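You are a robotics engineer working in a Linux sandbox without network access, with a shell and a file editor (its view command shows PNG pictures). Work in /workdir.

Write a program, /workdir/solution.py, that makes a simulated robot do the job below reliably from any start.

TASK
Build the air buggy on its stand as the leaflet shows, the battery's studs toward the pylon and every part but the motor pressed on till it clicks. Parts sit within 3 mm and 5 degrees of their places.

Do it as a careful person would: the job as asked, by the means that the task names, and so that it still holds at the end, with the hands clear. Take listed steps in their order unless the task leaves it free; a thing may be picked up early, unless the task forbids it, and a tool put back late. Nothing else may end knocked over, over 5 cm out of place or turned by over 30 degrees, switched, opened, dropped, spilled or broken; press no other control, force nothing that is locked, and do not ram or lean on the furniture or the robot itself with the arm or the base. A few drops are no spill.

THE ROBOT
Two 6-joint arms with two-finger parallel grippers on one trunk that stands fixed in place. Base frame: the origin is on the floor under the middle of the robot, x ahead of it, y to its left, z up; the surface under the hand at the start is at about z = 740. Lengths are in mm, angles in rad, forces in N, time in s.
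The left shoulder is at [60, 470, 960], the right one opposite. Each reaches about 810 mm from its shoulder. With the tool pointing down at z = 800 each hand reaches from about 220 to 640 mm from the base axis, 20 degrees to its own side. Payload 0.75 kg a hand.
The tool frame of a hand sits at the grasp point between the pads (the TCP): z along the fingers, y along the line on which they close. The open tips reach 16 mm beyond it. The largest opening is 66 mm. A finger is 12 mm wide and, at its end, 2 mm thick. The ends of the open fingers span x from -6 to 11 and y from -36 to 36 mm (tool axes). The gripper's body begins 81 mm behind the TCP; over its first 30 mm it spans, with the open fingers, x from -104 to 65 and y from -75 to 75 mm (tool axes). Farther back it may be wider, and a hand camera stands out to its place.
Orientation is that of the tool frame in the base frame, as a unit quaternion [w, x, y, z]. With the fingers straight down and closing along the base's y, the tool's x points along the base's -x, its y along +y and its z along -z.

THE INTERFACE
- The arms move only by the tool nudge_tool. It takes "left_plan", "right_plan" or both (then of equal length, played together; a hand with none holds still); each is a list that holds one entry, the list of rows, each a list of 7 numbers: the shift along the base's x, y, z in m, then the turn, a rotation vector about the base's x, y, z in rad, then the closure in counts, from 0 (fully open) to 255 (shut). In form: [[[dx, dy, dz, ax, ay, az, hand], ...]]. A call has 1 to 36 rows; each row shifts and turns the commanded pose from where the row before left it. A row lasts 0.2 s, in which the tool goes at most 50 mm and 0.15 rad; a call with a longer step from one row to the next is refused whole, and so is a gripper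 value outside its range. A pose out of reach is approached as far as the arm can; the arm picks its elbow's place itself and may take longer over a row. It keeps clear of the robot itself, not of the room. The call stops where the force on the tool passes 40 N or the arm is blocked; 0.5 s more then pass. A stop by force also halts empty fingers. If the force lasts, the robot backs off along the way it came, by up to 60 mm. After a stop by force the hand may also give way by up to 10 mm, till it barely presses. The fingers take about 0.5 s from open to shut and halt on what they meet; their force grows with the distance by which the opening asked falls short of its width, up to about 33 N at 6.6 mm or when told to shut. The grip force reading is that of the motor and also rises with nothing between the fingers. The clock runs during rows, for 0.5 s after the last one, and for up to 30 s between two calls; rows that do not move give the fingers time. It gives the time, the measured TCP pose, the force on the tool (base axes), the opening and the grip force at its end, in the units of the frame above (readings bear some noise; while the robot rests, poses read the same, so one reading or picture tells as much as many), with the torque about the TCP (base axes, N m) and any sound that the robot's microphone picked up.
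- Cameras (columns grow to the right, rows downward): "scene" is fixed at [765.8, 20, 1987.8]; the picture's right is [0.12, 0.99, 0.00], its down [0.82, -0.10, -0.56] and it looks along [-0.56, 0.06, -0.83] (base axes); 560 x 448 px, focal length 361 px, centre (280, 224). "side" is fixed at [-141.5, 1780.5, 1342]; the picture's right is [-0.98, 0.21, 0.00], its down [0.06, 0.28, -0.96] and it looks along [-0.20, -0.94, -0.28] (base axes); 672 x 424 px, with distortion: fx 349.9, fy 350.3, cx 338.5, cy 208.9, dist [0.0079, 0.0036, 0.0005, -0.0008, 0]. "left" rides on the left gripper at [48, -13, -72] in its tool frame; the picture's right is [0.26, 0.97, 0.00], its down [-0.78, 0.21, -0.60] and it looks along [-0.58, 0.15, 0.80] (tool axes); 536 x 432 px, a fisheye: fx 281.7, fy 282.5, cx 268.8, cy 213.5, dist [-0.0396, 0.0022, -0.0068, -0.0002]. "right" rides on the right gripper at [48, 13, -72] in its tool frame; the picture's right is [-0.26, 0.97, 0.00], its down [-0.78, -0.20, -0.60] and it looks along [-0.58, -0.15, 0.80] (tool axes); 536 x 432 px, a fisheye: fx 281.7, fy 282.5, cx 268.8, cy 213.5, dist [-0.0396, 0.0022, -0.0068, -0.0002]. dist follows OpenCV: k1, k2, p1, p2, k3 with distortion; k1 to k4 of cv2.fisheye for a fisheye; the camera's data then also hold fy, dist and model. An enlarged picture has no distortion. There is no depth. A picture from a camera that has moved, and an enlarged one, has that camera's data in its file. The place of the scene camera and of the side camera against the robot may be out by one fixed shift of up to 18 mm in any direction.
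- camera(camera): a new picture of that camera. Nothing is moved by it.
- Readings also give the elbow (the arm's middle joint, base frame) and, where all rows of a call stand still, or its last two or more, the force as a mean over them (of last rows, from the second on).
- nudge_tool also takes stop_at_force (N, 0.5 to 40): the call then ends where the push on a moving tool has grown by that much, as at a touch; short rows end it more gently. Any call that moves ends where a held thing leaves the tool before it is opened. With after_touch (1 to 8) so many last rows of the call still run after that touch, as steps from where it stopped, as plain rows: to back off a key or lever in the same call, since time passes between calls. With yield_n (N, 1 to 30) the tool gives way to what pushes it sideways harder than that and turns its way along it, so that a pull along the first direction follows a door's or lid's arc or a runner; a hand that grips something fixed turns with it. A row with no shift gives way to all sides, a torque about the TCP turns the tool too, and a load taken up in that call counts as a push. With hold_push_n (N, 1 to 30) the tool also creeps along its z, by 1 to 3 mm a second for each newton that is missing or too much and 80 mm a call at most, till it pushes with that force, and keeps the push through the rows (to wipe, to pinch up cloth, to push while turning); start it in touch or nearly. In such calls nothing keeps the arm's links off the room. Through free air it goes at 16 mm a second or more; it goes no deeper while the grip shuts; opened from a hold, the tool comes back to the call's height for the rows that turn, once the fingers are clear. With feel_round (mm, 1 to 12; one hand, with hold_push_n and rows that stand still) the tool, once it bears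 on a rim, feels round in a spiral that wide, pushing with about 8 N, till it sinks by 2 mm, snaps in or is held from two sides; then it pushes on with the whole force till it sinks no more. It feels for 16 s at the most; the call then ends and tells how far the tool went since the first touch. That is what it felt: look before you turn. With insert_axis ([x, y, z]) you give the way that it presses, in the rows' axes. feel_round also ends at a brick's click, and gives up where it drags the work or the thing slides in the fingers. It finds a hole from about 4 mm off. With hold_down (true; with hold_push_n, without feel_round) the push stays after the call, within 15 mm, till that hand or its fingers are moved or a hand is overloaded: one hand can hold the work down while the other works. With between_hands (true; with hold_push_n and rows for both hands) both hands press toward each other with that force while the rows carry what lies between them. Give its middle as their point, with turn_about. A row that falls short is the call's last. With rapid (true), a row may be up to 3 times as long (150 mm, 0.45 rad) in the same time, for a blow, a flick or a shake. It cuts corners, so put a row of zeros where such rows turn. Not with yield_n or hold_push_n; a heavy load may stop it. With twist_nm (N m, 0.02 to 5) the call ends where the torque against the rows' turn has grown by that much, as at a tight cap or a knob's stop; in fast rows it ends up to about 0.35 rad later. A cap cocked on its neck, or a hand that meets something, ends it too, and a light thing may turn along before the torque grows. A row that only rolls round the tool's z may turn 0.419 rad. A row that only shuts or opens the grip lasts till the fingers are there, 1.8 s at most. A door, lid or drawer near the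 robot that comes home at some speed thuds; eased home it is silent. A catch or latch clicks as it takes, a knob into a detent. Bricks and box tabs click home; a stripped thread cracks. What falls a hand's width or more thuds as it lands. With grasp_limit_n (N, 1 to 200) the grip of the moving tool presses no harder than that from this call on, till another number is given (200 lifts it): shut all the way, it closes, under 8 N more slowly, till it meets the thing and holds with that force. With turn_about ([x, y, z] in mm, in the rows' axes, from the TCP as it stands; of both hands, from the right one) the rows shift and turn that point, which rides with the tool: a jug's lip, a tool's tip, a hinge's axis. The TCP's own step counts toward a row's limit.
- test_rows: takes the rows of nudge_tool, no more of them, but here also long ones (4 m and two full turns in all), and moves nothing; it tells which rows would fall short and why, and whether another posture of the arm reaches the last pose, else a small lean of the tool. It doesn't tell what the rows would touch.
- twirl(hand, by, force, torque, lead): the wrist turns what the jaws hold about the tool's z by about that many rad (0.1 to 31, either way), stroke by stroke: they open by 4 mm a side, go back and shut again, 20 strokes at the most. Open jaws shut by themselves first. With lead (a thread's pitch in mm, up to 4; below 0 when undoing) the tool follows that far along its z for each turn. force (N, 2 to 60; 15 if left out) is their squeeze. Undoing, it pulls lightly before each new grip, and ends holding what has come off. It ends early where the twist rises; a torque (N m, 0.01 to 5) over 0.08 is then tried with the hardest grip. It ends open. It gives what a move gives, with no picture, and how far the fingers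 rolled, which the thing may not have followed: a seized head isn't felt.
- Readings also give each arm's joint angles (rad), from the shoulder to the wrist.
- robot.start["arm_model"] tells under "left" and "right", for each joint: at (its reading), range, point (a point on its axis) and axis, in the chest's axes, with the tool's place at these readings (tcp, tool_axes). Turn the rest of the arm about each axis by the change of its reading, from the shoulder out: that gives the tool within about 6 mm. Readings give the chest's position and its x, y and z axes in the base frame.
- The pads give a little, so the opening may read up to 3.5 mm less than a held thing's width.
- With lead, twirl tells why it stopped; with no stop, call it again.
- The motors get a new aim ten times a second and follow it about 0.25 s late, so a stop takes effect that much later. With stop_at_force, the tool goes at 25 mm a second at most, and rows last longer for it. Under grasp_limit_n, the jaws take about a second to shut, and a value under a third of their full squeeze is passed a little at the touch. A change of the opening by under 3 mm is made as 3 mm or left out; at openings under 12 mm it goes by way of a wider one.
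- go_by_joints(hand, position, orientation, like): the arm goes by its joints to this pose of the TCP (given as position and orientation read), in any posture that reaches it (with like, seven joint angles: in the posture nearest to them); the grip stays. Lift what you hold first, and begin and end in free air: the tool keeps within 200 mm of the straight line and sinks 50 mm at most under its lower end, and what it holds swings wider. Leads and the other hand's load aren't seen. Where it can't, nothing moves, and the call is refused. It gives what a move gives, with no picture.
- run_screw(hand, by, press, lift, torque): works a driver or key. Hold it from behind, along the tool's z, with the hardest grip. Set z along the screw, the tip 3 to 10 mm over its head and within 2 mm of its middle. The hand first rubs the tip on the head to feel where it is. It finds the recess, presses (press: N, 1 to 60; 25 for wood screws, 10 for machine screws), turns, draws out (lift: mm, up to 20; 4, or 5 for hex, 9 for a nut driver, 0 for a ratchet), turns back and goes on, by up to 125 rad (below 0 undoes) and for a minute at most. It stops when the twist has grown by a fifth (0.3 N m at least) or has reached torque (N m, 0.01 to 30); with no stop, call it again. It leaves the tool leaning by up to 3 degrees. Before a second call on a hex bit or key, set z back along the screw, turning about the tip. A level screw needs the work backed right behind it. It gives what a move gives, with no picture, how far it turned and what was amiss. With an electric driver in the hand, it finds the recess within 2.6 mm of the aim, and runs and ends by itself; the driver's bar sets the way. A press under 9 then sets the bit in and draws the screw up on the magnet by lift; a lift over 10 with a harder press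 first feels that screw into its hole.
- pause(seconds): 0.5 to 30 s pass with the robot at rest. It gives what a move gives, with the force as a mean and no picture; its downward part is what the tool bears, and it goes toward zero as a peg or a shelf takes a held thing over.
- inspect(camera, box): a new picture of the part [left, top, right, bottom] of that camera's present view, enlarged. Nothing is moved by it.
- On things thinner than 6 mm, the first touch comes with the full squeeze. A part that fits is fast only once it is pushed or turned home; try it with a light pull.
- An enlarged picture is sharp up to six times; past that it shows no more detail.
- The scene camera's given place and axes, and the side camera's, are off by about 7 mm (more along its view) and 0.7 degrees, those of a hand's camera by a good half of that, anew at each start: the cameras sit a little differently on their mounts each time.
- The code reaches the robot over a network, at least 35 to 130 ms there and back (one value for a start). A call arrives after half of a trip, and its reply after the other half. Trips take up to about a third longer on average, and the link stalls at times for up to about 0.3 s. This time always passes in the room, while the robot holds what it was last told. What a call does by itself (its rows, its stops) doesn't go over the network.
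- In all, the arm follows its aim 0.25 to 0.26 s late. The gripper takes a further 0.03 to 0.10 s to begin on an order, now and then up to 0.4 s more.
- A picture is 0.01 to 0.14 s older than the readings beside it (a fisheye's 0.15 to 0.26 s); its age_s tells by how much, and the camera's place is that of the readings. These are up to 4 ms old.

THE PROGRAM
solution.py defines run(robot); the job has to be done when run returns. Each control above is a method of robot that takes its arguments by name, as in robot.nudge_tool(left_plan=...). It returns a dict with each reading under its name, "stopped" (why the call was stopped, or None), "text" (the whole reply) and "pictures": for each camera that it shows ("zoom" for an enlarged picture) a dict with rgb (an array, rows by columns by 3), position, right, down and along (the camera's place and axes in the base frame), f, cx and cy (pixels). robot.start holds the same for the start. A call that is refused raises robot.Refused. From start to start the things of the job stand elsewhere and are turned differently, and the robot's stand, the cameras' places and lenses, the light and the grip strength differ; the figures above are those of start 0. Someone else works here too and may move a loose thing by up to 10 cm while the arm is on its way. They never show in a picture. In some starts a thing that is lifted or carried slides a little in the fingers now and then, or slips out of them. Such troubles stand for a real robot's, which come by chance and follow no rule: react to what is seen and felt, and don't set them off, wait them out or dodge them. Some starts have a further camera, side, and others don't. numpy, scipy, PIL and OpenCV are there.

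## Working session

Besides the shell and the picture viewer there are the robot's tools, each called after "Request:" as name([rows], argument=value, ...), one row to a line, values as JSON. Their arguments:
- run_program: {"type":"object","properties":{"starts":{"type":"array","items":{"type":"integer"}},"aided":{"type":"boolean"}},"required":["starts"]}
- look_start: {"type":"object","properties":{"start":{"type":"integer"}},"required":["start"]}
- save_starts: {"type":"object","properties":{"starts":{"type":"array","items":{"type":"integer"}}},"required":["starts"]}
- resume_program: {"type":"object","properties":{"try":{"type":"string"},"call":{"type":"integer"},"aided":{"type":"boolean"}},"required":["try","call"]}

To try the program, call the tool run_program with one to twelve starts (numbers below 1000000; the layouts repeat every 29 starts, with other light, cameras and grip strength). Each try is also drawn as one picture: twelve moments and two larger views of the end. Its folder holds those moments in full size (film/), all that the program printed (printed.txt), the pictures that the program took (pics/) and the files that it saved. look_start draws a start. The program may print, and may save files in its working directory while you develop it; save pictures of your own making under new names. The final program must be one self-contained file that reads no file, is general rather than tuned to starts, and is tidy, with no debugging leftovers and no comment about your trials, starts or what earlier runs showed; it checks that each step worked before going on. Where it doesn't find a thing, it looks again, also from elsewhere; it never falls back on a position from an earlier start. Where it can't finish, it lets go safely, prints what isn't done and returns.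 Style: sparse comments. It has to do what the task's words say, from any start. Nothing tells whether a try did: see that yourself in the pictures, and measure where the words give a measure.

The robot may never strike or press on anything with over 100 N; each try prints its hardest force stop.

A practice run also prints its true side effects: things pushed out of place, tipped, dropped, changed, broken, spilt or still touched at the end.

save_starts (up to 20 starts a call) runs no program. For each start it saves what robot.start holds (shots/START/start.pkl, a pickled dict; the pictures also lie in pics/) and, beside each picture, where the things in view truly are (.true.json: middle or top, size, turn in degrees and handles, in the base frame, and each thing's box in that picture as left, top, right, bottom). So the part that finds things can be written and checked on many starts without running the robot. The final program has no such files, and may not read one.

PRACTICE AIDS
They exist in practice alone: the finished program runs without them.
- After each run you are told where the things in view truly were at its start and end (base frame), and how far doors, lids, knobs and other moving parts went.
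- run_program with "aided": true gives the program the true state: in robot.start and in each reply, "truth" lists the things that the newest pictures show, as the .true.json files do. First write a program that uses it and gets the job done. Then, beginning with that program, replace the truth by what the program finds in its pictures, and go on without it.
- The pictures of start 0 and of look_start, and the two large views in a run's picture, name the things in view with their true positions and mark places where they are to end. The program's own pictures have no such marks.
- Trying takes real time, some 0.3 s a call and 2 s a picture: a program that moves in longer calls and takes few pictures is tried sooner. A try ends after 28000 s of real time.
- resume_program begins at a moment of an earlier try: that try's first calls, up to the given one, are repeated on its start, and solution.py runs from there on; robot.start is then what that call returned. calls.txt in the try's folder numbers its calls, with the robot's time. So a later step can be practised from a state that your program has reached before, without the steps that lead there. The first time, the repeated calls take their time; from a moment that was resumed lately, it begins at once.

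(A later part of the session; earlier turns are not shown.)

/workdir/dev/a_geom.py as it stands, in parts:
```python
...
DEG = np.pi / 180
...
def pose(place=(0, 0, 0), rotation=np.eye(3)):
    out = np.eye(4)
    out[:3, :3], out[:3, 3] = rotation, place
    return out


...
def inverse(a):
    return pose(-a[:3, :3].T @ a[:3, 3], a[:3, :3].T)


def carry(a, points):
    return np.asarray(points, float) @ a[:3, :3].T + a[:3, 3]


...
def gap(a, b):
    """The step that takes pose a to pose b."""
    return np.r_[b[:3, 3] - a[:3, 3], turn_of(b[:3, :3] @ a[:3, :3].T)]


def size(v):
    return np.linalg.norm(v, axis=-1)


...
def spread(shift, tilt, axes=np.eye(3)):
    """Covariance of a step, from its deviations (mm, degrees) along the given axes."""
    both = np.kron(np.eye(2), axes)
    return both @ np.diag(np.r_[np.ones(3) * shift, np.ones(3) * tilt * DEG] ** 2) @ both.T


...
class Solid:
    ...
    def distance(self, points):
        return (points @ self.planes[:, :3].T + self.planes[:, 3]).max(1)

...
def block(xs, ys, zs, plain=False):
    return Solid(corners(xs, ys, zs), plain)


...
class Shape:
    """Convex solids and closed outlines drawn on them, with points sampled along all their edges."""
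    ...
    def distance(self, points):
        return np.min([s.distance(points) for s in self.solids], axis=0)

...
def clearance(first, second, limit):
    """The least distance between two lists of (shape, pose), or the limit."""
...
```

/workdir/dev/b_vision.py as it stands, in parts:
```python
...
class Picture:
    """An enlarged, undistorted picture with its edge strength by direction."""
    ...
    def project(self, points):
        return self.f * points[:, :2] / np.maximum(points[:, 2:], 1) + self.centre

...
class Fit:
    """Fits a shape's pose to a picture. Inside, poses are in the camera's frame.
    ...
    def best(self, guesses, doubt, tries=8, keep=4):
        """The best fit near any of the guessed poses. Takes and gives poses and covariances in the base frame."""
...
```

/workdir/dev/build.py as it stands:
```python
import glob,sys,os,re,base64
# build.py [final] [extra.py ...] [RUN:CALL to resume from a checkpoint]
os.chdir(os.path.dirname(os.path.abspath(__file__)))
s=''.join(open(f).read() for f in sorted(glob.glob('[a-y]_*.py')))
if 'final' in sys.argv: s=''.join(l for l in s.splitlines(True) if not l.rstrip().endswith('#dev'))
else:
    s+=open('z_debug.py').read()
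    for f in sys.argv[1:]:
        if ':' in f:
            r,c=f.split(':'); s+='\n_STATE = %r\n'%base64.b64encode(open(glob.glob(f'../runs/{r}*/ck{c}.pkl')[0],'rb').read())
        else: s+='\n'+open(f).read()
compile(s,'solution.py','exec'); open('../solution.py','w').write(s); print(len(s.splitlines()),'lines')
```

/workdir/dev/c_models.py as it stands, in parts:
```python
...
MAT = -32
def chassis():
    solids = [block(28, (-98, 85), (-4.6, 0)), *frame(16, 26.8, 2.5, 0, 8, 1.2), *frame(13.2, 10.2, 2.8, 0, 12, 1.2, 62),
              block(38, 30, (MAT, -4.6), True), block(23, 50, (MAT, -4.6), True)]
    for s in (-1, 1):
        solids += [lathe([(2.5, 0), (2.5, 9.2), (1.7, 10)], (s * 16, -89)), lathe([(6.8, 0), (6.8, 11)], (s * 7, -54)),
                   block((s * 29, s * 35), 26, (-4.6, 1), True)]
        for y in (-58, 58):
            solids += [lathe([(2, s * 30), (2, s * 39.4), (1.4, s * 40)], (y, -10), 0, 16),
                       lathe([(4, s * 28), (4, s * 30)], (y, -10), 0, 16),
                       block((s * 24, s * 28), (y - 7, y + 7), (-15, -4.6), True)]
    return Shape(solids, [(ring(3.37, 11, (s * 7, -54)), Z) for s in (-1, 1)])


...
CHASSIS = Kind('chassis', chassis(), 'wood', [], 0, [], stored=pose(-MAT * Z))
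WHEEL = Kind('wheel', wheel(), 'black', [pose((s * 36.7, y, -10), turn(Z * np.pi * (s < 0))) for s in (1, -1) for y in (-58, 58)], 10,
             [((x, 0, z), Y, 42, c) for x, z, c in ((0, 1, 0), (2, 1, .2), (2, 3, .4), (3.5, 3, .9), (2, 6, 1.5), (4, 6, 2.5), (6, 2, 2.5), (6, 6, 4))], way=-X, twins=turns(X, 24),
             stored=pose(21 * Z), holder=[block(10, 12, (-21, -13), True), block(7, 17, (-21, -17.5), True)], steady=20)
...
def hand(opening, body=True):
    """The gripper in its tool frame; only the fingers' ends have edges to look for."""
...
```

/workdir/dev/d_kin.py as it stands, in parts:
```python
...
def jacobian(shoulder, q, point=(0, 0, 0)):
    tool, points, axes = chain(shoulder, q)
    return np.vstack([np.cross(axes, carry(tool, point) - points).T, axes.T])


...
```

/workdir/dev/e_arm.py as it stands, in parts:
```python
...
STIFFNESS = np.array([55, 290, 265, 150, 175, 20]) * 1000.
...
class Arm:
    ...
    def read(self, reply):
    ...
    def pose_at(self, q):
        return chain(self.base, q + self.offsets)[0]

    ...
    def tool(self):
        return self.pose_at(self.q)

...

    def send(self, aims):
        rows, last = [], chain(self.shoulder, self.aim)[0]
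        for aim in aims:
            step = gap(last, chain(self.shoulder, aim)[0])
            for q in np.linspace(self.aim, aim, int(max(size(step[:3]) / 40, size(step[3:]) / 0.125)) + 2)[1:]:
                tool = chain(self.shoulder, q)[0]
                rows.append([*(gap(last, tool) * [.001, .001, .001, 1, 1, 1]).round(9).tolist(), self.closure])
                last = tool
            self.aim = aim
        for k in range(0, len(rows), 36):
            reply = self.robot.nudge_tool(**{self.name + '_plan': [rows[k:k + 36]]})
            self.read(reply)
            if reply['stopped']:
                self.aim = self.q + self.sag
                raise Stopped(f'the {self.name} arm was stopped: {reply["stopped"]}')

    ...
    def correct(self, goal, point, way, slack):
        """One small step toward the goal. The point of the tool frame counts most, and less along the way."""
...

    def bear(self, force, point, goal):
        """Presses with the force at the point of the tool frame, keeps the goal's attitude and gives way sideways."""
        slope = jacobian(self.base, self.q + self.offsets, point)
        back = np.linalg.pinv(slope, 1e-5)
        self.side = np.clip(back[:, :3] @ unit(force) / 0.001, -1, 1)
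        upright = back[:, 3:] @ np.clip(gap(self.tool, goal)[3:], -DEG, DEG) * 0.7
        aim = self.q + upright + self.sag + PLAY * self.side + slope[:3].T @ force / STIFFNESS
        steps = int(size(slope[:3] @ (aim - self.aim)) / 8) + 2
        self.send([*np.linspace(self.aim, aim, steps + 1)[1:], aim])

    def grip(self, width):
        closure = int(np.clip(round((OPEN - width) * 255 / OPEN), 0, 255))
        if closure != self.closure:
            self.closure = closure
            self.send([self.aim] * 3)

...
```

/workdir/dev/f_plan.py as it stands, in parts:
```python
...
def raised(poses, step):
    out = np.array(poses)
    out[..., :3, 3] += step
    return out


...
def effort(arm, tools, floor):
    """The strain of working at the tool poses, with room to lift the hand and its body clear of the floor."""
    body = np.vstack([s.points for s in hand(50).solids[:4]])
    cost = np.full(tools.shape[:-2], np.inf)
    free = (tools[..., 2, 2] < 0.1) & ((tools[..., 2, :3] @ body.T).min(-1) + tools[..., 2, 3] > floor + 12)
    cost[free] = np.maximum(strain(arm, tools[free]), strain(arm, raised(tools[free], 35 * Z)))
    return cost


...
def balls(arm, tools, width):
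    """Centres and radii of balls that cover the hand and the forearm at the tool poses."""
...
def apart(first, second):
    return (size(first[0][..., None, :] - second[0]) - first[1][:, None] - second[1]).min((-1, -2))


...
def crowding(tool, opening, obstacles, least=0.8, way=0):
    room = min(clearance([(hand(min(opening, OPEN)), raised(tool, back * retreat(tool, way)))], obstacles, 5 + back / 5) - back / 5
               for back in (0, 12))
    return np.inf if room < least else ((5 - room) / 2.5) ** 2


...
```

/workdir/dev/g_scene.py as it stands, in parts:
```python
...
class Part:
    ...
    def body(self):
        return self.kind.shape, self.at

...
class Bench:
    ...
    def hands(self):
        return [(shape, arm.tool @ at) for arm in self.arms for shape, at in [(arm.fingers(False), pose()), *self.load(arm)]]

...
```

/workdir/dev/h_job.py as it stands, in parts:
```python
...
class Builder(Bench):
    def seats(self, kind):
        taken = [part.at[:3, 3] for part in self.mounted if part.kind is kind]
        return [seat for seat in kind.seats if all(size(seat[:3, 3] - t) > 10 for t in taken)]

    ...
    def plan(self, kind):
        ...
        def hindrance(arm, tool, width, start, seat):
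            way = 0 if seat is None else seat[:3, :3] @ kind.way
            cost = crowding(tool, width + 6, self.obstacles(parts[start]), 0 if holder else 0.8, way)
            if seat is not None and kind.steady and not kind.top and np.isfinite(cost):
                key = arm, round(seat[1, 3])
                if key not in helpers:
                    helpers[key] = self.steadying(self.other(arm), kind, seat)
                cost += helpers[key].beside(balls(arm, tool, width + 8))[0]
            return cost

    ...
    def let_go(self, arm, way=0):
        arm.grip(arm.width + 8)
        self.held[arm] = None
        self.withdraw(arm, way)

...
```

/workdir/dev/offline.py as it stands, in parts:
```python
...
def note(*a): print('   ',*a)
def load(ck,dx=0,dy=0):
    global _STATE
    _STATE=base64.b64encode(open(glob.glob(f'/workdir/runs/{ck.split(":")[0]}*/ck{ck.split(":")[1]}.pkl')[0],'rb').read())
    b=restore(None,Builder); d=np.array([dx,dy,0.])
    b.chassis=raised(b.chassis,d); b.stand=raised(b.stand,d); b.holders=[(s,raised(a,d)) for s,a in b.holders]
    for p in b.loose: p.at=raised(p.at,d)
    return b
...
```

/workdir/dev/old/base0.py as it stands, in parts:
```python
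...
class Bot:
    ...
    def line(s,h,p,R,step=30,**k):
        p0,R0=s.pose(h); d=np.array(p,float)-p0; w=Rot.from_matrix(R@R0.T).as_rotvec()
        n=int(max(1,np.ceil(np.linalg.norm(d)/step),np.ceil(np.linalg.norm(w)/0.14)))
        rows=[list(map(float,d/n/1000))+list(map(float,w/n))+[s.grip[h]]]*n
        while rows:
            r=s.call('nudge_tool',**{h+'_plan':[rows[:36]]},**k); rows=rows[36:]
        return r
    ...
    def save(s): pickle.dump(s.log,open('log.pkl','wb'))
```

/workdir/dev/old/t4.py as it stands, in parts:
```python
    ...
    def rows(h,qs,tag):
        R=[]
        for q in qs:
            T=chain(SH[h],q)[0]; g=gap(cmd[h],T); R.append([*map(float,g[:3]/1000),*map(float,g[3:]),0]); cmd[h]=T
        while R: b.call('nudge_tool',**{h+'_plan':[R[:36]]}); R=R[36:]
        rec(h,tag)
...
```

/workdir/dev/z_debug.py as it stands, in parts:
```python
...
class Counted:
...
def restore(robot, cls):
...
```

```bash
cd /workdir/dev && cat > look.py <<'E'
exec(open('/workdir/dev/offline.py').read().split("if __name__")[0])
import json
from PIL import Image
def shown(*a): pass
def zooms(run):
    d=glob.glob(f'/workdir/runs/{run}*')[0]
    calls=[int(l.split()[0]) for l in open(d+'/calls.txt') if 'inspect' in l]
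    return dict(zip(calls[-len(glob.glob(d+'/pics/*_zoom.png')):],sorted(glob.glob(d+'/pics/*_zoom.png'),key=lambda f:int(os.path.basename(f).split('_')[0]))))
def pic(f,b,arm):
    j=json.load(open(f[:-3]+'json')); j['rgb']=np.array(Image.open(f).convert('RGB'))
    R=Rotation.from_matrix(np.array([j[k] for k in('right','down','along')]).T).as_matrix()
    L=arm.lens; cam_read=pose(j['position'],R)
    return Picture(j),cam_read
def draw(p,items,k=2):
    im=cv2.resize(np.ascontiguousarray(p.rgb),None,fx=k,fy=k,interpolation=cv2.INTER_CUBIC)
    for shape,at,col in items:
        A=inverse(p.camera)@at
        for s in shape.solids:
            for a,b_,*_ in s.edges:
                u=(p.project(carry(A,[a,b_]))+.5)*k-.5
                cv2.line(im,tuple((u[0]*16).astype(int).tolist()),tuple((u[1]*16).astype(int).tolist()),col,1,cv2.LINE_AA,4)
    return im[::-1,::-1]
E
cat > /tmp/d2.py <<'E'
exec(open('/workdir/dev/look.py').read())
Zm=zooms('014'); print([k for k in Zm if k>150])
out=[]
for ck,c in ((163,160),(219,207)):
    b=load(f'014:{ck}'); a=b.arms[0]
    c=min(Zm,key=lambda k:abs(k-c+.4)); p,_=pic(Zm[c],b,a); p.camera=a.camera
    s,at,_=Fit(p,CHASSIS.shape,b.hands()).best(b.chassis,spread(3,1)); print(c,s)
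    out.append(draw(p,[(Shape([block(38,30,(MAT,-4.6)),block(23,50,(MAT,-4.6)),block((29,35),26,(-4.6,1)),block((-29,-35),26,(-4.6,1))]),at,(255,0,255))]))
Image.fromarray(np.hstack([o[:1072,:1072] if o.shape[0]>=1072 else cv2.resize(o,(1072,1072)) for o in out])).resize((1600,800)).save('/workdir/pics/a.png')
E
python /tmp/d2.py
```

```text
[154, 156, 157, 160, 161, 174, 181, 182, 188, 195, 199, 202, 203, 207, 208, 229, 236, 237]
160 0.8108331531382542
207 0.7853818933501424
```

View /workdir/pics/a.png

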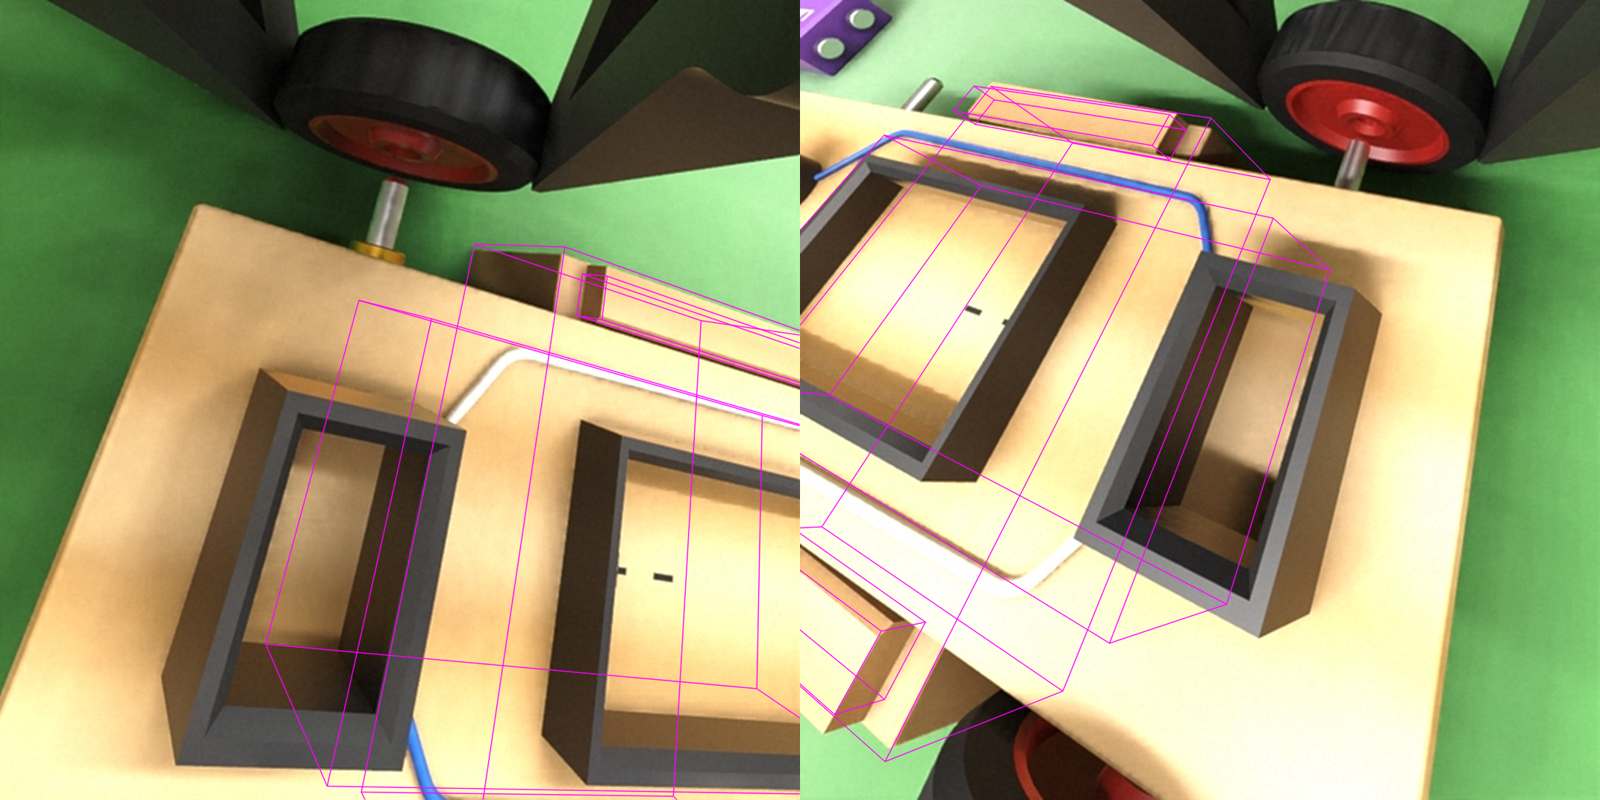

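```bash
cd /workdir/dev && python - <<'E'
s=open('c_models.py').read()
s=s.replace("block(38, 30, (MAT, -4.6), True)","block(37, 30, (MAT, -4.6), True)").replace("block((s * 29, s * 35), 26, (-4.6, 1), True)","block((s * 29, s * 37), 25, (-4.6, 1), True)")
open('c_models.py','w').write(s)
s=open('f_plan.py').read()
s=s.replace("raised(tools[free], 35 * Z)","raised(tools[free], 28 * Z)")
open('f_plan.py','w').write(s)
s=open('h_job.py').read()
s=s.replace("cost = crowding(tool, width + 6,","cost = crowding(tool, width + (7 if seat is None else 3.5),")
s=s.replace("arm.grip(arm.width + 8)\n        self.held","arm.grip(arm.width + 6.5)\n        self.held")
open('h_job.py','w').write(s)
E
(python offline.py "[(0,0),(100,-150),(50,0),(0,-100)]" > /tmp/o1.txt 2>&1 & python offline.py "[(0,50),(50,-150),(0,-150),(50,-50)]" > /tmp/o2.txt 2>&1; wait; cat /tmp/o1.txt /tmp/o2.txt | grep -E "layout|wheel|no grip|cab|None"); python build.py 014:133
```

```text
layout 0 0
  wheel 0.4 [('left', 10, 42.0, [471, 81, 788])] 100 0.7s
  wheel 1.6 [('left', 0, 42.0, [397, 81, 788])] 441 3.2s
  wheel 3.0 [('left', 30, 42.0, [397, -35, 788])] 432 2.3s
  wheel 6.5 [('left', 10, 42.0, [319, 23, 787]), ('right', 15, 42.0, [471, -35, 788])] 323 2.6s
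  cab 0.3 [('left', 10, 37.3, [434, 23, 798])] 6 0.3s
layout 100 -150
  wheel 2.8 [('left', 20, 42.0, [497, -69, 788])] 580 3.9s
  wheel 4.6 [('right', 30, 42.0, [571, -185, 788])] 834 3.0s
  wheel 7.2 [('right', 31, 42.0, [497, -185, 788])] 532 2.5s
  wheel 12.5 [('left', 10, 42.0, [419, -27, 787]), ('right', 30, 42.0, [571, -69, 788])] 264 1.3s
  cab 10.1 [('left', 40, 59.0, [419, -27, 766]), ('right', 20, 37.3, [534, -127, 798])] 6 0.1s
layout 50 0
  wheel 0.9 [('left', 0, 42.0, [521, 81, 788])] 235 1.8s
  wheel 1.2 [('left', 0, 42.0, [447, 81, 788])] 262 2.3s
  wheel 3.4 [('left', 40, 42.0, [447, -35, 788])] 361 1.7s
  wheel 9.5 [('left', 0, 42.0, [369, -2, 787]), ('right', 11, 42.0, [521, -35, 788])] 428 3.0s
  cab 0.6 [('left', 30, 37.3, [484, 23, 798])] 6 0.0s
layout 0 -100
  wheel 0.9 [('left', 0, 42.0, [471, -19, 788])] 372 1.5s
  wheel 1.0 [('right', 31, 42.0, [471, -135, 788])] 339 1.9s
  wheel 1.2 [('left', 25, 42.0, [397, -19, 788])] 126 0.9s
  wheel 5.0 [('left', 42, 42.0, [397, -135, 788])] 156 0.6s
  cab 0.9 [('left', 40, 37.3, [434, -77, 798])] 4 0.0s
layout 0 50
  wheel 0.5 [('left', 10, 42.0, [471, 131, 788])] 185 1.4s
  wheel 1.5 [('left', 42, 42.0, [397, 15, 788])] 569 4.7s
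  wheel 1.6 [('left', 0, 42.0, [397, 131, 788])] 455 2.4s
  wheel 4.9 [('left', 25, 42.0, [471, 15, 788])] 356 1.5s
  cab 0.2 [('left', 0, 37.3, [434, 73, 798])] 4 0.3s
layout 50 -150
  wheel 0.9 [('left', 18, 42.0, [447, -69, 788])] 276 1.5s
  wheel 2.2 [('right', 31, 42.0, [521, -185, 788])] 612 2.3s
  wheel 3.8 [('right', 30, 42.0, [447, -185, 788])] 612 2.3s
  wheel 4.6 [('left', 25, 42.0, [521, -69, 788])] 54 0.3s
  cab 6.8 [('left', 30, 37.3, [369, -77, 766]), ('right', 0, 37.3, [484, -127, 798])] 7 0.1s
layout 0 -150
  wheel 0.9 [('left', 20, 42.0, [397, -69, 788])] 451 3.4s
  wheel 1.1 [('left', 0, 42.0, [471, -69, 788])] 356 1.6s
  wheel 1.8 [('right', 31, 42.0, [471, -185, 788])] 255 1.1s
  wheel 3.9 [('right', 31, 42.0, [397, -185, 788])] 283 1.5s
  cab 2.4 [('left', 50, 37.3, [434, -127, 798])] 2 0.0s
layout 50 -50
  wheel 0.9 [('left', 0, 42.0, [521, 31, 788])] 151 2.2s
  wheel 1.2 [('left', 0, 42.0, [447, 31, 788])] 159 2.0s
  wheel 5.5 [('right', 35, 42.0, [521, -85, 788])] 324 1.0s
  wheel 5.8 [('left', 42, 42.0, [447, -85, 788])] 207 0.6s
  cab 0.9 [('left', 40, 37.3, [484, -27, 798])] 4 0.1s
1492 lines
```

Request:
resume_program(try="014_start0", call=133)

```text
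start 0: the program ran to its end; ended at 619 s after 163 calls; force stops 0; side effects: bug wheel is still touched; bug pylon is still touched; picture: runs/015_start0/film.png
truly, at the start (base frame, mm): buggy motor middle [450.0, -130.0, 780.0], turned 0.0 degrees; buggy wheel middle [335.0, 277.0, 786.0], turned -90.0 degrees; buggy wheel middle [335.0, 201.0, 786.0], turned -90.0 degrees; buggy wheel middle [397.0, 277.0, 786.0], turned -90.0 degrees; buggy wheel middle [397.0, 201.0, 786.0], turned -90.0 degrees; motor pylon middle [520.0, -140.0, 791.0], turned -90.0 degrees; motor clamp middle [450.0, -215.0, 773.0], turned -90.0 degrees; buggy propeller middle [520.0, -220.0, 785.0], turned -90.0 degrees; purple block battery middle [375.0, -145.0, 774.0], turned -90.0 degrees; buggy cab middle [500.0, 240.0, 788.0], turned -90.0 degrees; roof beacon middle [385.0, -225.0, 783.0], turned -90.0 degrees; buggy switch middle [315.0, -140.0, 780.0], turned -90.0 degrees; buggy bumper middle [320.0, -215.0, 772.0], turned 0.0 degrees; front right axle middle [398.0, -33.0, 787.0], turned to 0.0 degrees (shut 0.0, open 360.0); buggy chassis middle [430.0, 18.0, 795.0], turned -90.0 degrees; rear right axle middle [398.0, 83.0, 787.0], turned to 0.0 degrees (shut 0.0, open 360.0)
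truly, at the end (base frame, mm): buggy wheel middle [335.0, 277.0, 786.0], turned -90.0 degrees; buggy wheel middle [393.0, -33.0, 787.0], turned 90.0 degrees; buggy wheel middle [393.0, 83.0, 787.0], turned -89.0 degrees; buggy wheel middle [466.0, 84.0, 787.0], turned -89.0 degrees; motor pylon middle [523.0, -139.0, 792.0], turned -90.0 degrees; motor clamp middle [450.0, -215.0, 773.0], turned -90.0 degrees; buggy propeller middle [520.0, -220.0, 785.0], turned -90.0 degrees; purple block battery middle [375.0, -145.0, 774.0], turned -90.0 degrees; buggy cab middle [500.0, 240.0, 788.0], turned -90.0 degrees; roof beacon middle [385.0, -225.0, 783.0], turned -90.0 degrees; buggy switch middle [315.0, -140.0, 780.0], turned -90.0 degrees; buggy bumper middle [320.0, -215.0, 772.0], turned 0.0 degrees; front right axle middle [399.0, -33.0, 787.0], turned to -7.4 degrees (shut 0.0, open 360.0); front left axle middle [464.0, -32.0, 787.0], turned to -0.0 degrees (shut 0.0, open 360.0); buggy chassis middle [430.0, 19.0, 795.0], turned -89.0 degrees; air buggy board middle [425.0, 25.0, 768.0], turned -90.0 degrees
truly, parts that move: front right axle turns from 0 (shut) to 360 (open) degrees: 0 at the start, -15.3 to 0 on the way, -7.4 at the end; rear right axle turns from 0 (shut) to 360 (open) degrees: 0 at the start, -6.1 to 0 on the way, -6.1 at the end; rear left axle turns from 0 (shut) to 360 (open) degrees: -0 at the start, -0 to 7.7 on the way, 7.1 at the end; front left axle turns from 0 (shut) to 360 (open) degrees: 0 at the start, 0 to 0 on the way, -0 at the end
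```

```bash
cd /workdir && cut -c1-150 runs/015_start0/log.txt | grep -v -E " (held|buggy) " | sed 's/np.float64//g; s/np.int64//g; s/  */ /g'
```

```text
[133 p0 76s] CHECKPOINT 133 wheel
[133 p0 77s] chain [('left', (10.0), (42), array([471., 81., 788.]))] 100
[133 p0 77s] plan wheel 0.39
[136 p1 81s] see wheel 0.77 [ 0.2 -0.67 -0.02 0.3 -0.22 0.05]
[143 p1 84s] at grip [ 0.19 0.01 0.13 -0.1 -0.3 0.07]
[144 p1 84s] shut 40.50 42
[145 p1 86s] lifted [ 1.02 -0.67 1.59 -0. -0. 0. ] [-0.9 0.2 -3. ]
[147 p2 87s] chain [('left', (10.0), (41.5), array([471., 81., 788.]))] 5
[147 p2 87s] plan wheel 0.17
[163 p4 112s] steady right 15.00 [-0.93 -0.23 -0.19 0.05 0.15 -0.03] [-0.4 -2.6 24.5]
[165 p6 114s] CHECKPOINT 165 hover
[171 p6 122s] hover 11.58 [ 0. 0.4 -0.1] [0.06 0.21 0.22] [ 0.3 -0.6 -1.9]
[172 p6 123s] in 11.41 [-0. 0.1 0.3] [0.04 0.26 0.28] [ 6.3 -4.3 -2.3]
[173 p6 125s] in 8.04 [-0. -1.14 1.9 ] [-0.21 -0.24 0.33] [ 7.8 -4.8 -2.9]
[174 p6 126s] in 7.22 [-0. -0.45 1.66] [-0.36 -0.64 -0.27] [ 6. -3.8 -2.8]
[175 p6 127s] in 5.57 [-0. -0.56 0.75] [-0.07 -0.36 -0.08] [ 8.4 -5.5 -3.1]
[177 p7 130s] bear 3 3.50 [-0. 0.44 0.63] [-0.15 -0.14 0.14] [ 5.3 -0.4 -1.1]
[178 p7 132s] bear 6 2.09 [-0. 0.33 0.85] [-0.23 -0.15 0.1 ] [ 7.2 1.7 -0.7]
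[179 p7 133s] bear 9 -1.02 [-0. 0.29 0.85] [-0.37 -0.16 0.15] [11.1 1.2 1.3]
[180 p7 135s] bear 12 -1.52 [-0. 0.1 0.76] [-0.4 0.07 -0.07] [15.2 1.2 -0.9]
[181 p7 137s] bear 15 -2.07 [-0. -0.97 0.9 ] [-0.47 0.22 -0.36] [17.8 2.4 -0.6]
[182 p7 139s] TEXT left joints allow a turn about the tool's z of: [3.142, -2.793] | heard: snap
[182 p7 139s] bear 18 -3.18 [-0. -1.32 0.6 ] [-0.49 0.24 -0.12] [17.9 4.3 -0.4]
[185 p9 145s] seated 1 -0.31 [-0. -0.09 0.03] [-0.26 -0.58 0.04] [ 2.1 -0.6 0.1]
[191 p9 154s] CHECKPOINT 191 wheel
[191 p9 157s] chain [('left', (0.0), (42), array([397., 81., 788.]))] 473
[191 p9 157s] plan wheel 1.68
[196 p10 163s] see wheel 0.64 [ 0.38 -0.33 0.12 0.16 -0.16 0.02]
[200 p10 165s] at grip [ 0.11 0.1 0.38 -0.04 -0.11 -0. ]
[201 p10 166s] shut 40.60 42
[202 p10 168s] lifted [-0.49 0.22 -1.55 -0. 0. 0. ] [-0.6 1.6 -3.6]
[204 p11 169s] chain [('left', (0.0), (41.6), array([397., 81., 788.]))] 10
[204 p11 169s] plan wheel 1.42
[216 p13 190s] TEXT right hand out of reach, approached as far as the arm can: row 4 (row 4: the arm would meet the robot's body; short by 4.0 mm and 
[216 p13 190s] steady right 40.00 [ 0.22 -1.35 0.55 0.26 0.62 -0.56] [-2.1 -5.5 19.1]
[218 p15 192s] CHECKPOINT 218 hover
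[221 p15 196s] hover 11.31 [ 0.01 -0.26 -0.26] [-0.01 -0.66 0.22] [-1.9 1.6 1.4]
[222 p15 197s] in 8.13 [ 0.01 0.05 -0.63] [ 0.09 0.12 -0.1 ] [-0.7 0.5 1.3]
[223 p15 198s] in 7.20 [ 0.02 -0.75 -0.52] [-0.13 0.1 -0.09] [-3.7 2.4 1. ]
[224 p15 199s] in 6.55 [ 0. 0.16 -0.21] [0.1 0.08 0.05] [-3.6 3. 1.4]
[225 p15 200s] in 5.24 [-0. 0.21 0.17] [0.12 0.21 0.11] [-4.7 2.7 1.8]
[227 p16 203s] bear 3 1.86 [ 0.02 -0.98 -0.43] [-0.09 0.15 -0.49] [-4.5 0.1 1.1]
[228 p16 205s] bear 6 -1.25 [ 0.02 -0.91 -0.58] [ 0.1 0.15 -0.54] [-6.8 -1.7 -0.1]
[229 p16 207s] bear 9 -3.61 [ 0.03 -0.98 -1.1 ] [ 0.14 0.04 -0.18] [-11.5 -0.8 0.9]
[230 p16 208s] bear 12 -4.01 [ 0.03 -1.03 -1.22] [-0.11 -0.24 0.23] [-17.1 -1.8 1.2]
[231 p16 210s] bear 15 -4.33 [ 0.03 -0.92 -1.24] [-0.08 -0.19 0.32] [-17.8 -1.9 1.3]
[232 p16 212s] TEXT left joints allow a turn about the tool's z of: [3.142, -2.793] | heard: snap
[232 p16 212s] bear 18 -5.58 [ 0.03 -0.56 -1.7 ] [-0.04 -0.22 0.44] [-19.9 -3.2 0.2]
[235 p18 218s] seated 1 0.08 [ 0. -0.08 -0.26] [-0. -0.22 0.02] [ 0.2 -0.3 -0.9]
[241 p18 227s] CHECKPOINT 241 wheel
[241 p18 229s] chain [('left', (30.0), (42), array([397., -34., 789.]))] 419
[241 p18 229s] plan wheel 3.01
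[246 p19 234s] see wheel 0.73 [-0.06 -0.19 -0.59 0.44 -0.36 -0.02]
[259 p19 238s] at grip [-0.11 -0.14 0.46 0.06 -0.17 0.1 ]
[260 p19 239s] shut 40.50 42
[261 p19 240s] lifted [-0.07 -0.6 0.33 0. -0. -0. ] [ 1.1 -0.1 -2.8]
[263 p20 242s] chain [('left', (30.0), (41.5), array([397., -34., 789.]))] 3
[263 p20 242s] plan wheel 2.56
[277 p22 265s] steady right 30.00 [-1.56 -0.03 -0.98 -0.2 -0.15 0.74] [-3.9 -2. 21.3]
[279 p24 268s] CHECKPOINT 279 hover
[285 p24 274s] hover 11.28 [ 0. -0.3 0.4] [ 0.12 0. -0.03] [ 1.4 -4.4 -3.2]
[286 p24 275s] in 11.68 [0.01 0.4 0.29] [-0.11 0.03 0.48] [-0.2 1.2 -0.8]
[287 p24 276s] in 9.46 [ 0.01 1.2 -0.6 ] [0.39 0.13 0.5 ] [ 0.6 -2.2 -1.6]
[288 p24 277s] in 8.05 [-0.01 0.1 -0.95] [0.35 0.27 0.22] [-1. 3.9 0.6]
[289 p24 278s] in 7.13 [-0. 0.18 -0.33] [ 0.44 0.06 -0.17] [-3.7 6.9 0.7]
[290 p24 279s] in 5.71 [0.02 0.92 0.37] [0. 0.03 0.14] [-3.2 6.5 2. ]
[292 p25 281s] bear 3 5.20 [0.02 1.01 0.24] [-0.04 -0.08 0.26] [-4.8 3. 1.6]
[293 p25 283s] bear 6 4.57 [0.02 1.2 0.04] [ 0.11 -0.05 0.06] [-6.3 0.9 2.4]
[294 p25 284s] bear 9 3.92 [ 0.03 1.69 -0.01] [ 0.25 -0.38 -0.01] [-9.8 -0.8 2.6]
[295 p25 286s] bear 12 -2.06 [-0.01 0.43 -0.87] [ 0.78 -0.3 -0.49] [-11.5 1.3 0.9]
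[296 p25 288s] TEXT left joints allow a turn about the tool's z of: [1.222, -4.712] | stops so far: 1 | stopped in row 5 (left hand): the arm was bloc
[296 p25 288s] TROUBLE the left arm was stopped: stopped in row 5 (left hand): the arm was blocked; the commanded pose is now the measured one
```

View /workdir/runs/015_start0/film.png

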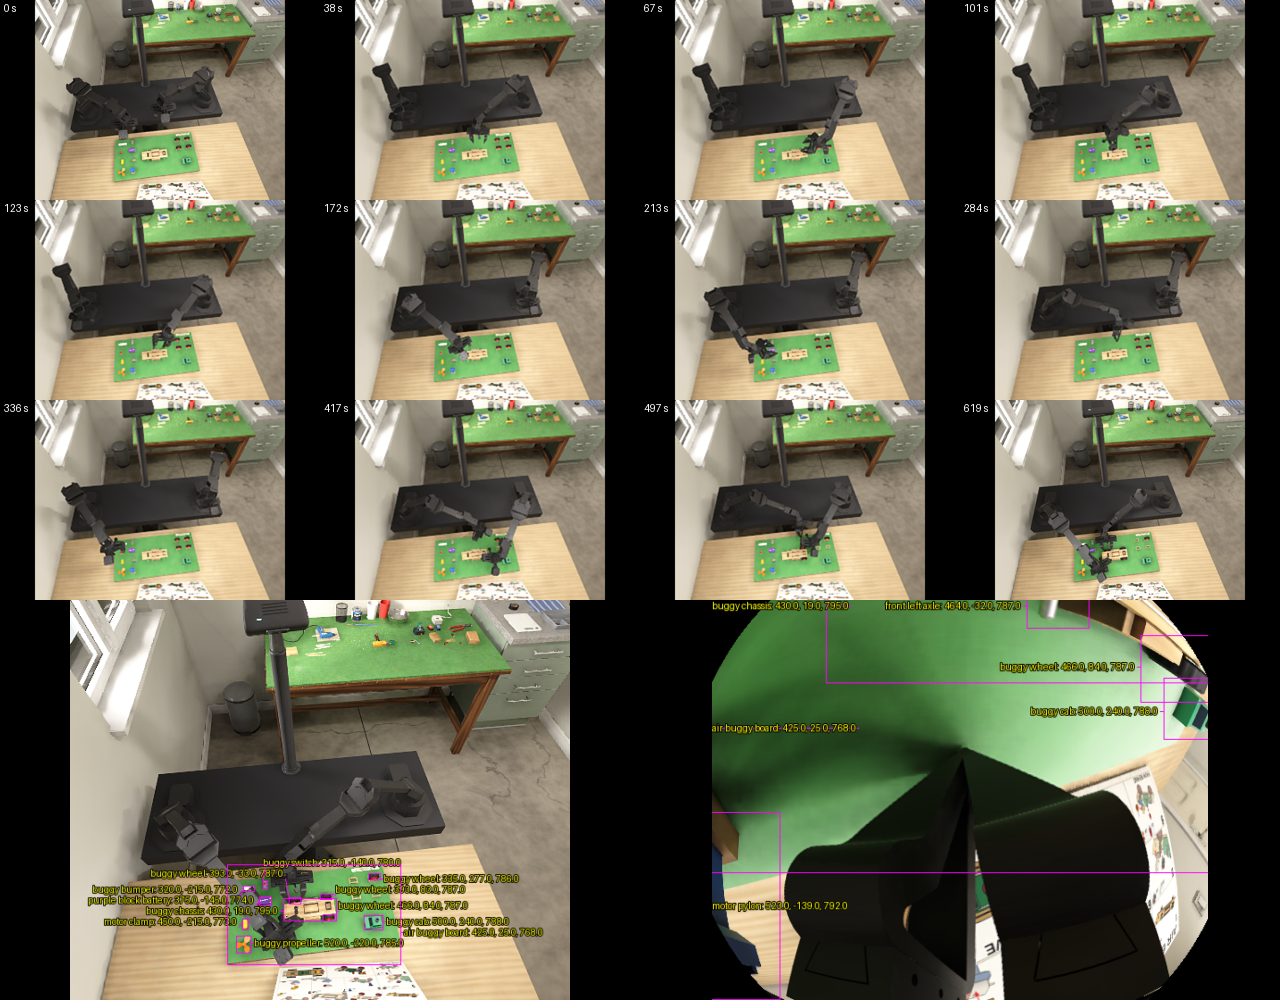

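```bash
cd /workdir && grep "out of reach" runs/015_start0/log.txt; cat > /tmp/d3.py <<'E'
exec(open('/workdir/dev/offline.py').read().split("if __name__")[0])
for ck in (165,218,279):
    b=load(f'015:{ck}'); L,R=b.arms
    print(ck,'apart',apart(balls(L,L.tool,L.width),balls(R,R.tool,0)).round(1),'virtual',apart(balls(L,L.pose_at(L.aim),L.width),balls(R,R.pose_at(R.aim),0)).round(1),R.tool[:3,3].round(),R.pose_at(R.aim)[:3,3].round(),R.tool[:3,2].round(2),R.tool[:3,0].round(2), R.q.round(2))
    for p in b.loose:
        c=clearance([(hand(0),R.tool)],[p.body()],30)
        if c<30:
            P=carry(inverse(R.tool)@p.at,p.kind.shape.skin); d=hand(0).distance(P); print('   ',p.kind.name,c,P[d.argmin()].round())
E
python /tmp/d3.py
```

```text
[216 p13 190s] TEXT right hand out of reach, approached as far as the arm can: row 4 (row 4: the arm would meet the robot's body; short by 4.0 mm and 0.0 rad) | right joints allow a turn about the tool's z of: [2.618, -0.175]
165 apart 62.2 virtual 64.7 [307.  78. 783.] [301.  66. 754.] [ 0.17  0.2  -0.97] [-0.48 -0.84 -0.26] [ 1.16  0.92  1.05 -0.04  0.94  0.14]
218 apart 21.0 virtual 33.1 [299.  80. 780.] [292.  72. 755.] [ 0.64  0.11 -0.76] [-0.08 -0.97 -0.22] [ 1.35  0.96  1.15 -0.79  0.95  0.41]
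279 apart 59.3 virtual 53.4 [533. -42. 784.] [519. -54. 745.] [ 0.17  0.47 -0.86] [-0.91 -0.25 -0.32] [0.63 0.95 1.06 0.48 0.73 0.02]
    motor 14.753156097316406 [ 86. -46. -58.]
    pylon 1.8282636324096018 [ 12. -77. -79.]
```

```bash
cd /workdir/dev && python - <<'E'
s=open('e_arm.py').read()
s=s.replace("def send(self, aims):","def send(self, aims, **options):").replace("[rows[k:k + 36]]})","[rows[k:k + 36]]}, **options)")
s=s.replace("def bear(self, force, point, goal):","def bear(self, force, point, goal, **options):").replace("steps + 1)[1:], aim])","steps + 1)[1:], aim], **options)")
open('e_arm.py','w').write(s)
E
cat > /tmp/x1.py <<'E'
def trace(arm, reply):
    note('TEXT', ' | '.join(l for l in reply['text'].split('\n') if not l.startswith(('left_', 'right_', 'chest', 'truth','left joints')))[:500])
def run(robot):
    robot = Counted(robot); b = restore(robot, Builder); arm = b.arms[0]; part = b.held[arm]; kind = WHEEL
    seat = min(b.seats(WHEEL), key=lambda s: size((b.chassis @ s)[:3, 3] - (arm.tool @ part.at)[:3, 3]))
    seat = min(seat @ kind.twins, key=lambda s: size(gap(b.chassis @ s, arm.tool @ part.at)[3:]))
    way = (b.chassis @ seat)[:3, :3] @ kind.way
    goal = lambda short: b.chassis @ seat @ pose(-short * kind.way) @ inverse(part.at)
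    nose = carry(part.at, kind.way * 6.5)
    def state():
        miss = arm.miss(goal(0), nose)
        return miss[:3] @ way, miss[:3] - (miss[:3] @ way) * way, miss[3:] / DEG, arm.force, gap(arm.tool, arm.pose_at(arm.aim))[:3]
    for k in range(12):
        if state()[0] < 5: break
        arm.correct(goal(state()[0] - 1.5), nose, way, 1); note('in', *state())
    for f in (4, 8, 12):
        arm.bear(f * way, nose, goal(0)); note('bear', f, *state())
    try:
        for f in (15, 18, 21):
            arm.bear(f * way, nose, goal(0), hold_push_n=f, insert_axis=way.tolist()); note('hold', f, *state())
    except Trouble as t: note(t)
E
python build.py 015:279 /tmp/x1.py
```

```text
1514 lines
```

Request:
resume_program(try="015_start0", call=279)

```text
start 0: the program ran to its end; ended at 619 s after 16 calls; force stops 0; side effects: bug board is still touched; bug wheel is still touched; bug pylon is still touched; picture: runs/016_start0/film.png
truly, at the start (base frame, mm): buggy motor middle [450.0, -130.0, 780.0], turned 0.0 degrees; buggy wheel middle [335.0, 277.0, 786.0], turned -90.0 degrees; buggy wheel middle [335.0, 201.0, 786.0], turned -90.0 degrees; buggy wheel middle [397.0, 277.0, 786.0], turned -90.0 degrees; buggy wheel middle [397.0, 201.0, 786.0], turned -90.0 degrees; motor pylon middle [520.0, -140.0, 791.0], turned -90.0 degrees; motor clamp middle [450.0, -215.0, 773.0], turned -90.0 degrees; buggy propeller middle [520.0, -220.0, 785.0], turned -90.0 degrees; purple block battery middle [375.0, -145.0, 774.0], turned -90.0 degrees; buggy cab middle [500.0, 240.0, 788.0], turned -90.0 degrees; roof beacon middle [385.0, -225.0, 783.0], turned -90.0 degrees; buggy switch middle [315.0, -140.0, 780.0], turned -90.0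 degrees; buggy bumper middle [320.0, -215.0, 772.0], turned 0.0 degrees; front right axle middle [398.0, -33.0, 787.0], turned to 0.0 degrees (shut 0.0, open 360.0); buggy chassis middle [430.0, 18.0, 795.0], turned -90.0 degrees; rear right axle middle [398.0, 83.0, 787.0], turned to 0.0 degrees (shut 0.0, open 360.0)
truly, at the end (base frame, mm): buggy wheel middle [335.0, 277.0, 786.0], turned -90.0 degrees; buggy wheel middle [395.0, -33.0, 787.0], turned 91.0 degrees; buggy wheel middle [392.0, 82.0, 787.0], turned -89.0 degrees; buggy wheel middle [465.0, 84.0, 787.0], turned -89.0 degrees; motor pylon middle [523.0, -139.0, 792.0], turned -90.0 degrees; motor clamp middle [450.0, -215.0, 773.0], turned -90.0 degrees; buggy propeller middle [520.0, -220.0, 785.0], turned -90.0 degrees; purple block battery middle [375.0, -145.0, 774.0], turned -90.0 degrees; buggy cab middle [500.0, 240.0, 788.0], turned -90.0 degrees; buggy switch middle [315.0, -140.0, 780.0], turned -90.0 degrees; buggy bumper middle [320.0, -215.0, 772.0], turned 0.0 degrees; front right axle middle [399.0, -33.0, 787.0], turned to 36.6 degrees (shut 0.0, open 360.0); front left axle middle [464.0, -32.0, 787.0], turned to 0.0 degrees (shut 0.0, open 360.0); buggy chassis middle [430.0, 19.0, 795.0], turned -89.0 degrees; air buggy board middle [425.0, 25.0, 768.0], turned -90.0 degrees; rear left axle middle [461.0, 84.0, 787.0], turned to 7.5 degrees (shut 0.0, open 360.0)
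truly, parts that move: front right axle turns from 0 (shut) to 360 (open) degrees: 0 at the start, -0.5 to 36.8 on the way, 36.6 at the end; rear right axle turns from 0 (shut) to 360 (open) degrees: 0 at the start, -6.1 to 0 on the way, -6.1 at the end; front left axle turns from 0 (shut) to 360 (open) degrees: -0 at the start, -0 to -0 on the way, 0 at the end; rear left axle turns from 0 (shut) to 360 (open) degrees: -0 at the start, -0 to 7.7 on the way, 7.5 at the end
```

```bash
cd /workdir && cat > lg <<'E'
#!/bin/bash
# lg RUN [grep -v pattern]
sed 's/np.float64//g; s/np.int64//g; s/array//g; s/  */ /g; s/\[ /[/g; s/ \]/]/g' /workdir/runs/$1*/log.txt | grep -v -E "${2:-XXXX}" | cut -c1-${3:-210}
E
chmod +x lg; ./lg 016 'TEXT time_s: [0-9.]*$' 400
```

```text
[280 p0 146s] in 12.51 [0.02 1.25 0.39] [0.01 0.2 -0.47] [-0.3 1.2 1.4] [2.2 -0.35 8.55]
[281 p0 147s] in 12.66 [0. 0.03 0.73] [-0.43 0.07 -0.35] [-2.3 5.3 1.] [3.69 -2.3 10.87]
[282 p0 148s] in 12.36 [0. -0.13 0.93] [-0.57 0.03 -0.19] [-2.2 3.8 1.2] [4.68 -2.42 11.7]
[283 p0 149s] in 9.74 [-0.01 -1.32 0.05] [-0.57 -0.11 -0.32] [-3.1 6.9 1.2] [3.31 -3.64 11.6]
[284 p0 150s] in 9.35 [-0.01 -0.56 0.01] [-0.37 -0.07 -0.23] [0.3 -0.9 1.] [3.16 -1.62 8.84]
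[285 p0 151s] in 8.57 [-0.01 -1.09 0.3] [-0.41 -0.11 -0.24] [-2.3 4.3 1.3] [3.63 -2.53 9.14]
[286 p0 152s] in 6.40 [0.02 1.78 0.22] [0.43 0.06 0.24] [0.7 -2.7 1.4] [2.77 -0.77 9.37]
[287 p0 153s] in 6.63 [0.01 1.14 0.31] [0.23 0.04 0.13] [-3. 3.5 1.2] [4.82 -0.77 10.5]
[288 p0 154s] in 6.70 [0.01 0.97 0.43] [0.08 0.02 0.23] [-2.3 5. 1.8] [6.17 -0.01 10.87]
[289 p0 155s] in 6.61 [0.01 0.96 0.42] [0.08 0.02 0.23] [-0.4 -1.6 0.9] [7.35 0.76 11.22]
[290 p0 156s] in 5.61 [0.01 0.45 0.32] [-0.03 -0.01 0.39] [-1.5 -0.4 1.2] [7.62 1.03 11.46]
[291 p0 157s] in 5.62 [-0.01 -0.61 -0.49] [-0.19 -0.25 -0.43] [-2. 0.4 1.4] [8.78 0.54 10.85]
[292 p0 159s] bear 4 4.58 [0.01 0.76 -0.34] [0.14 -0.1 -0.21] [-3.6 -1.8 0.6] [19.85 10.59 9.21]
[293 p0 160s] bear 8 4.03 [0.01 1.28 -0.42] [0.22 -0.36 -0.05] [-7.5 2.7 2.] [38.98 21.99 10.45]
[294 p0 162s] bear 12 -1.94 [0. 0.62 -0.75] [0.82 -0.22 -0.54] [-9.6 -3.9 -0.5] [51.89 33.89 11.87]
[295 p0 164s] TEXT time_s: 619.0 | heard: snap | stops so far: 1 | stopped in row 5 (left hand): the arm was blocked; the commanded pose is now the measured one
[295 p0 164s] the left arm was stopped: stopped in row 5 (left hand): the arm was blocked; the commanded pose is now the measured one
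```

```bash
cd /workdir/dev && python - <<'E'
s=open('/tmp/x1.py').read()
i=s.index('    try:')
s=s[:i]+'''    try:
        base = arm.aim.copy()
        slope = jacobian(arm.base, arm.q + arm.offsets, nose)
        for f in (15, 18, 19):
            arm.send([base + slope[:3].T @ ((f - 12) * way) / STIFFNESS]); note('pulse', f, *state())
            arm.send([base]); note('back', f, *state())
    except Trouble as t: note(t)
'''
open('/tmp/x1.py','w').write(s)
E
python build.py 015:279 /tmp/x1.py
```

```text
1517 lines
```

Request:
resume_program(try="015_start0", call=279)

```text
start 0: the program ran to its end; ended at 620 s after 18 calls; force stops 0; side effects: bug wheel is still touched; bug pylon is still touched; picture: runs/017_start0/film.png
truly, at the start (base frame, mm): buggy motor middle [450.0, -130.0, 780.0], turned 0.0 degrees; buggy wheel middle [335.0, 277.0, 786.0], turned -90.0 degrees; buggy wheel middle [335.0, 201.0, 786.0], turned -90.0 degrees; buggy wheel middle [397.0, 277.0, 786.0], turned -90.0 degrees; buggy wheel middle [397.0, 201.0, 786.0], turned -90.0 degrees; motor pylon middle [520.0, -140.0, 791.0], turned -90.0 degrees; motor clamp middle [450.0, -215.0, 773.0], turned -90.0 degrees; buggy propeller middle [520.0, -220.0, 785.0], turned -90.0 degrees; purple block battery middle [375.0, -145.0, 774.0], turned -90.0 degrees; buggy cab middle [500.0, 240.0, 788.0], turned -90.0 degrees; roof beacon middle [385.0, -225.0, 783.0], turned -90.0 degrees; buggy switch middle [315.0, -140.0, 780.0], turned -90.0 degrees; buggy bumper middle [320.0, -215.0, 772.0], turned 0.0 degrees; front right axle middle [398.0, -33.0, 787.0], turned to 0.0 degrees (shut 0.0, open 360.0); buggy chassis middle [430.0, 18.0, 795.0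], turned -90.0 degrees; rear right axle middle [398.0, 83.0, 787.0], turned to 0.0 degrees (shut 0.0, open 360.0)
truly, at the end (base frame, mm): buggy motor middle [450.0, -130.0, 780.0], turned 0.0 degrees; buggy wheel middle [335.0, 277.0, 786.0], turned -90.0 degrees; buggy wheel middle [395.0, -33.0, 787.0], turned 90.0 degrees; buggy wheel middle [392.0, 83.0, 787.0], turned -89.0 degrees; buggy wheel middle [466.0, 84.0, 787.0], turned -89.0 degrees; motor pylon middle [523.0, -139.0, 792.0], turned -90.0 degrees; motor clamp middle [450.0, -215.0, 773.0], turned -90.0 degrees; buggy propeller middle [520.0, -220.0, 785.0], turned -90.0 degrees; purple block battery middle [375.0, -145.0, 774.0], turned -90.0 degrees; buggy cab middle [500.0, 240.0, 788.0], turned -90.0 degrees; roof beacon middle [385.0, -225.0, 783.0], turned -90.0 degrees; buggy switch middle [315.0, -140.0, 780.0], turned -90.0 degrees; buggy bumper middle [320.0, -215.0, 772.0], turned 0.0 degrees; front right axle middle [399.0, -33.0, 787.0], turned to -12.7 degrees (shut 0.0, open 360.0); front left axle middle [464.0, -32.0, 787.0], turned to 0.0 degrees (shut 0.0, open 360.0); buggy chassis middle [430.0, 19.0, 795.0], turned -89.0 degrees
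truly, parts that move: front right axle turns from 0 (shut) to 360 (open) degrees: 0 at the start, -14.7 to 2.2 on the way, -12.7 at the end; rear right axle turns from 0 (shut) to 360 (open) degrees: 0 at the start, 0 to 0 on the way, 0 at the end; front left axle turns from 0 (shut) to 360 (open) degrees: 0 at the start, 0 to 0 on the way, 0 at the end
```

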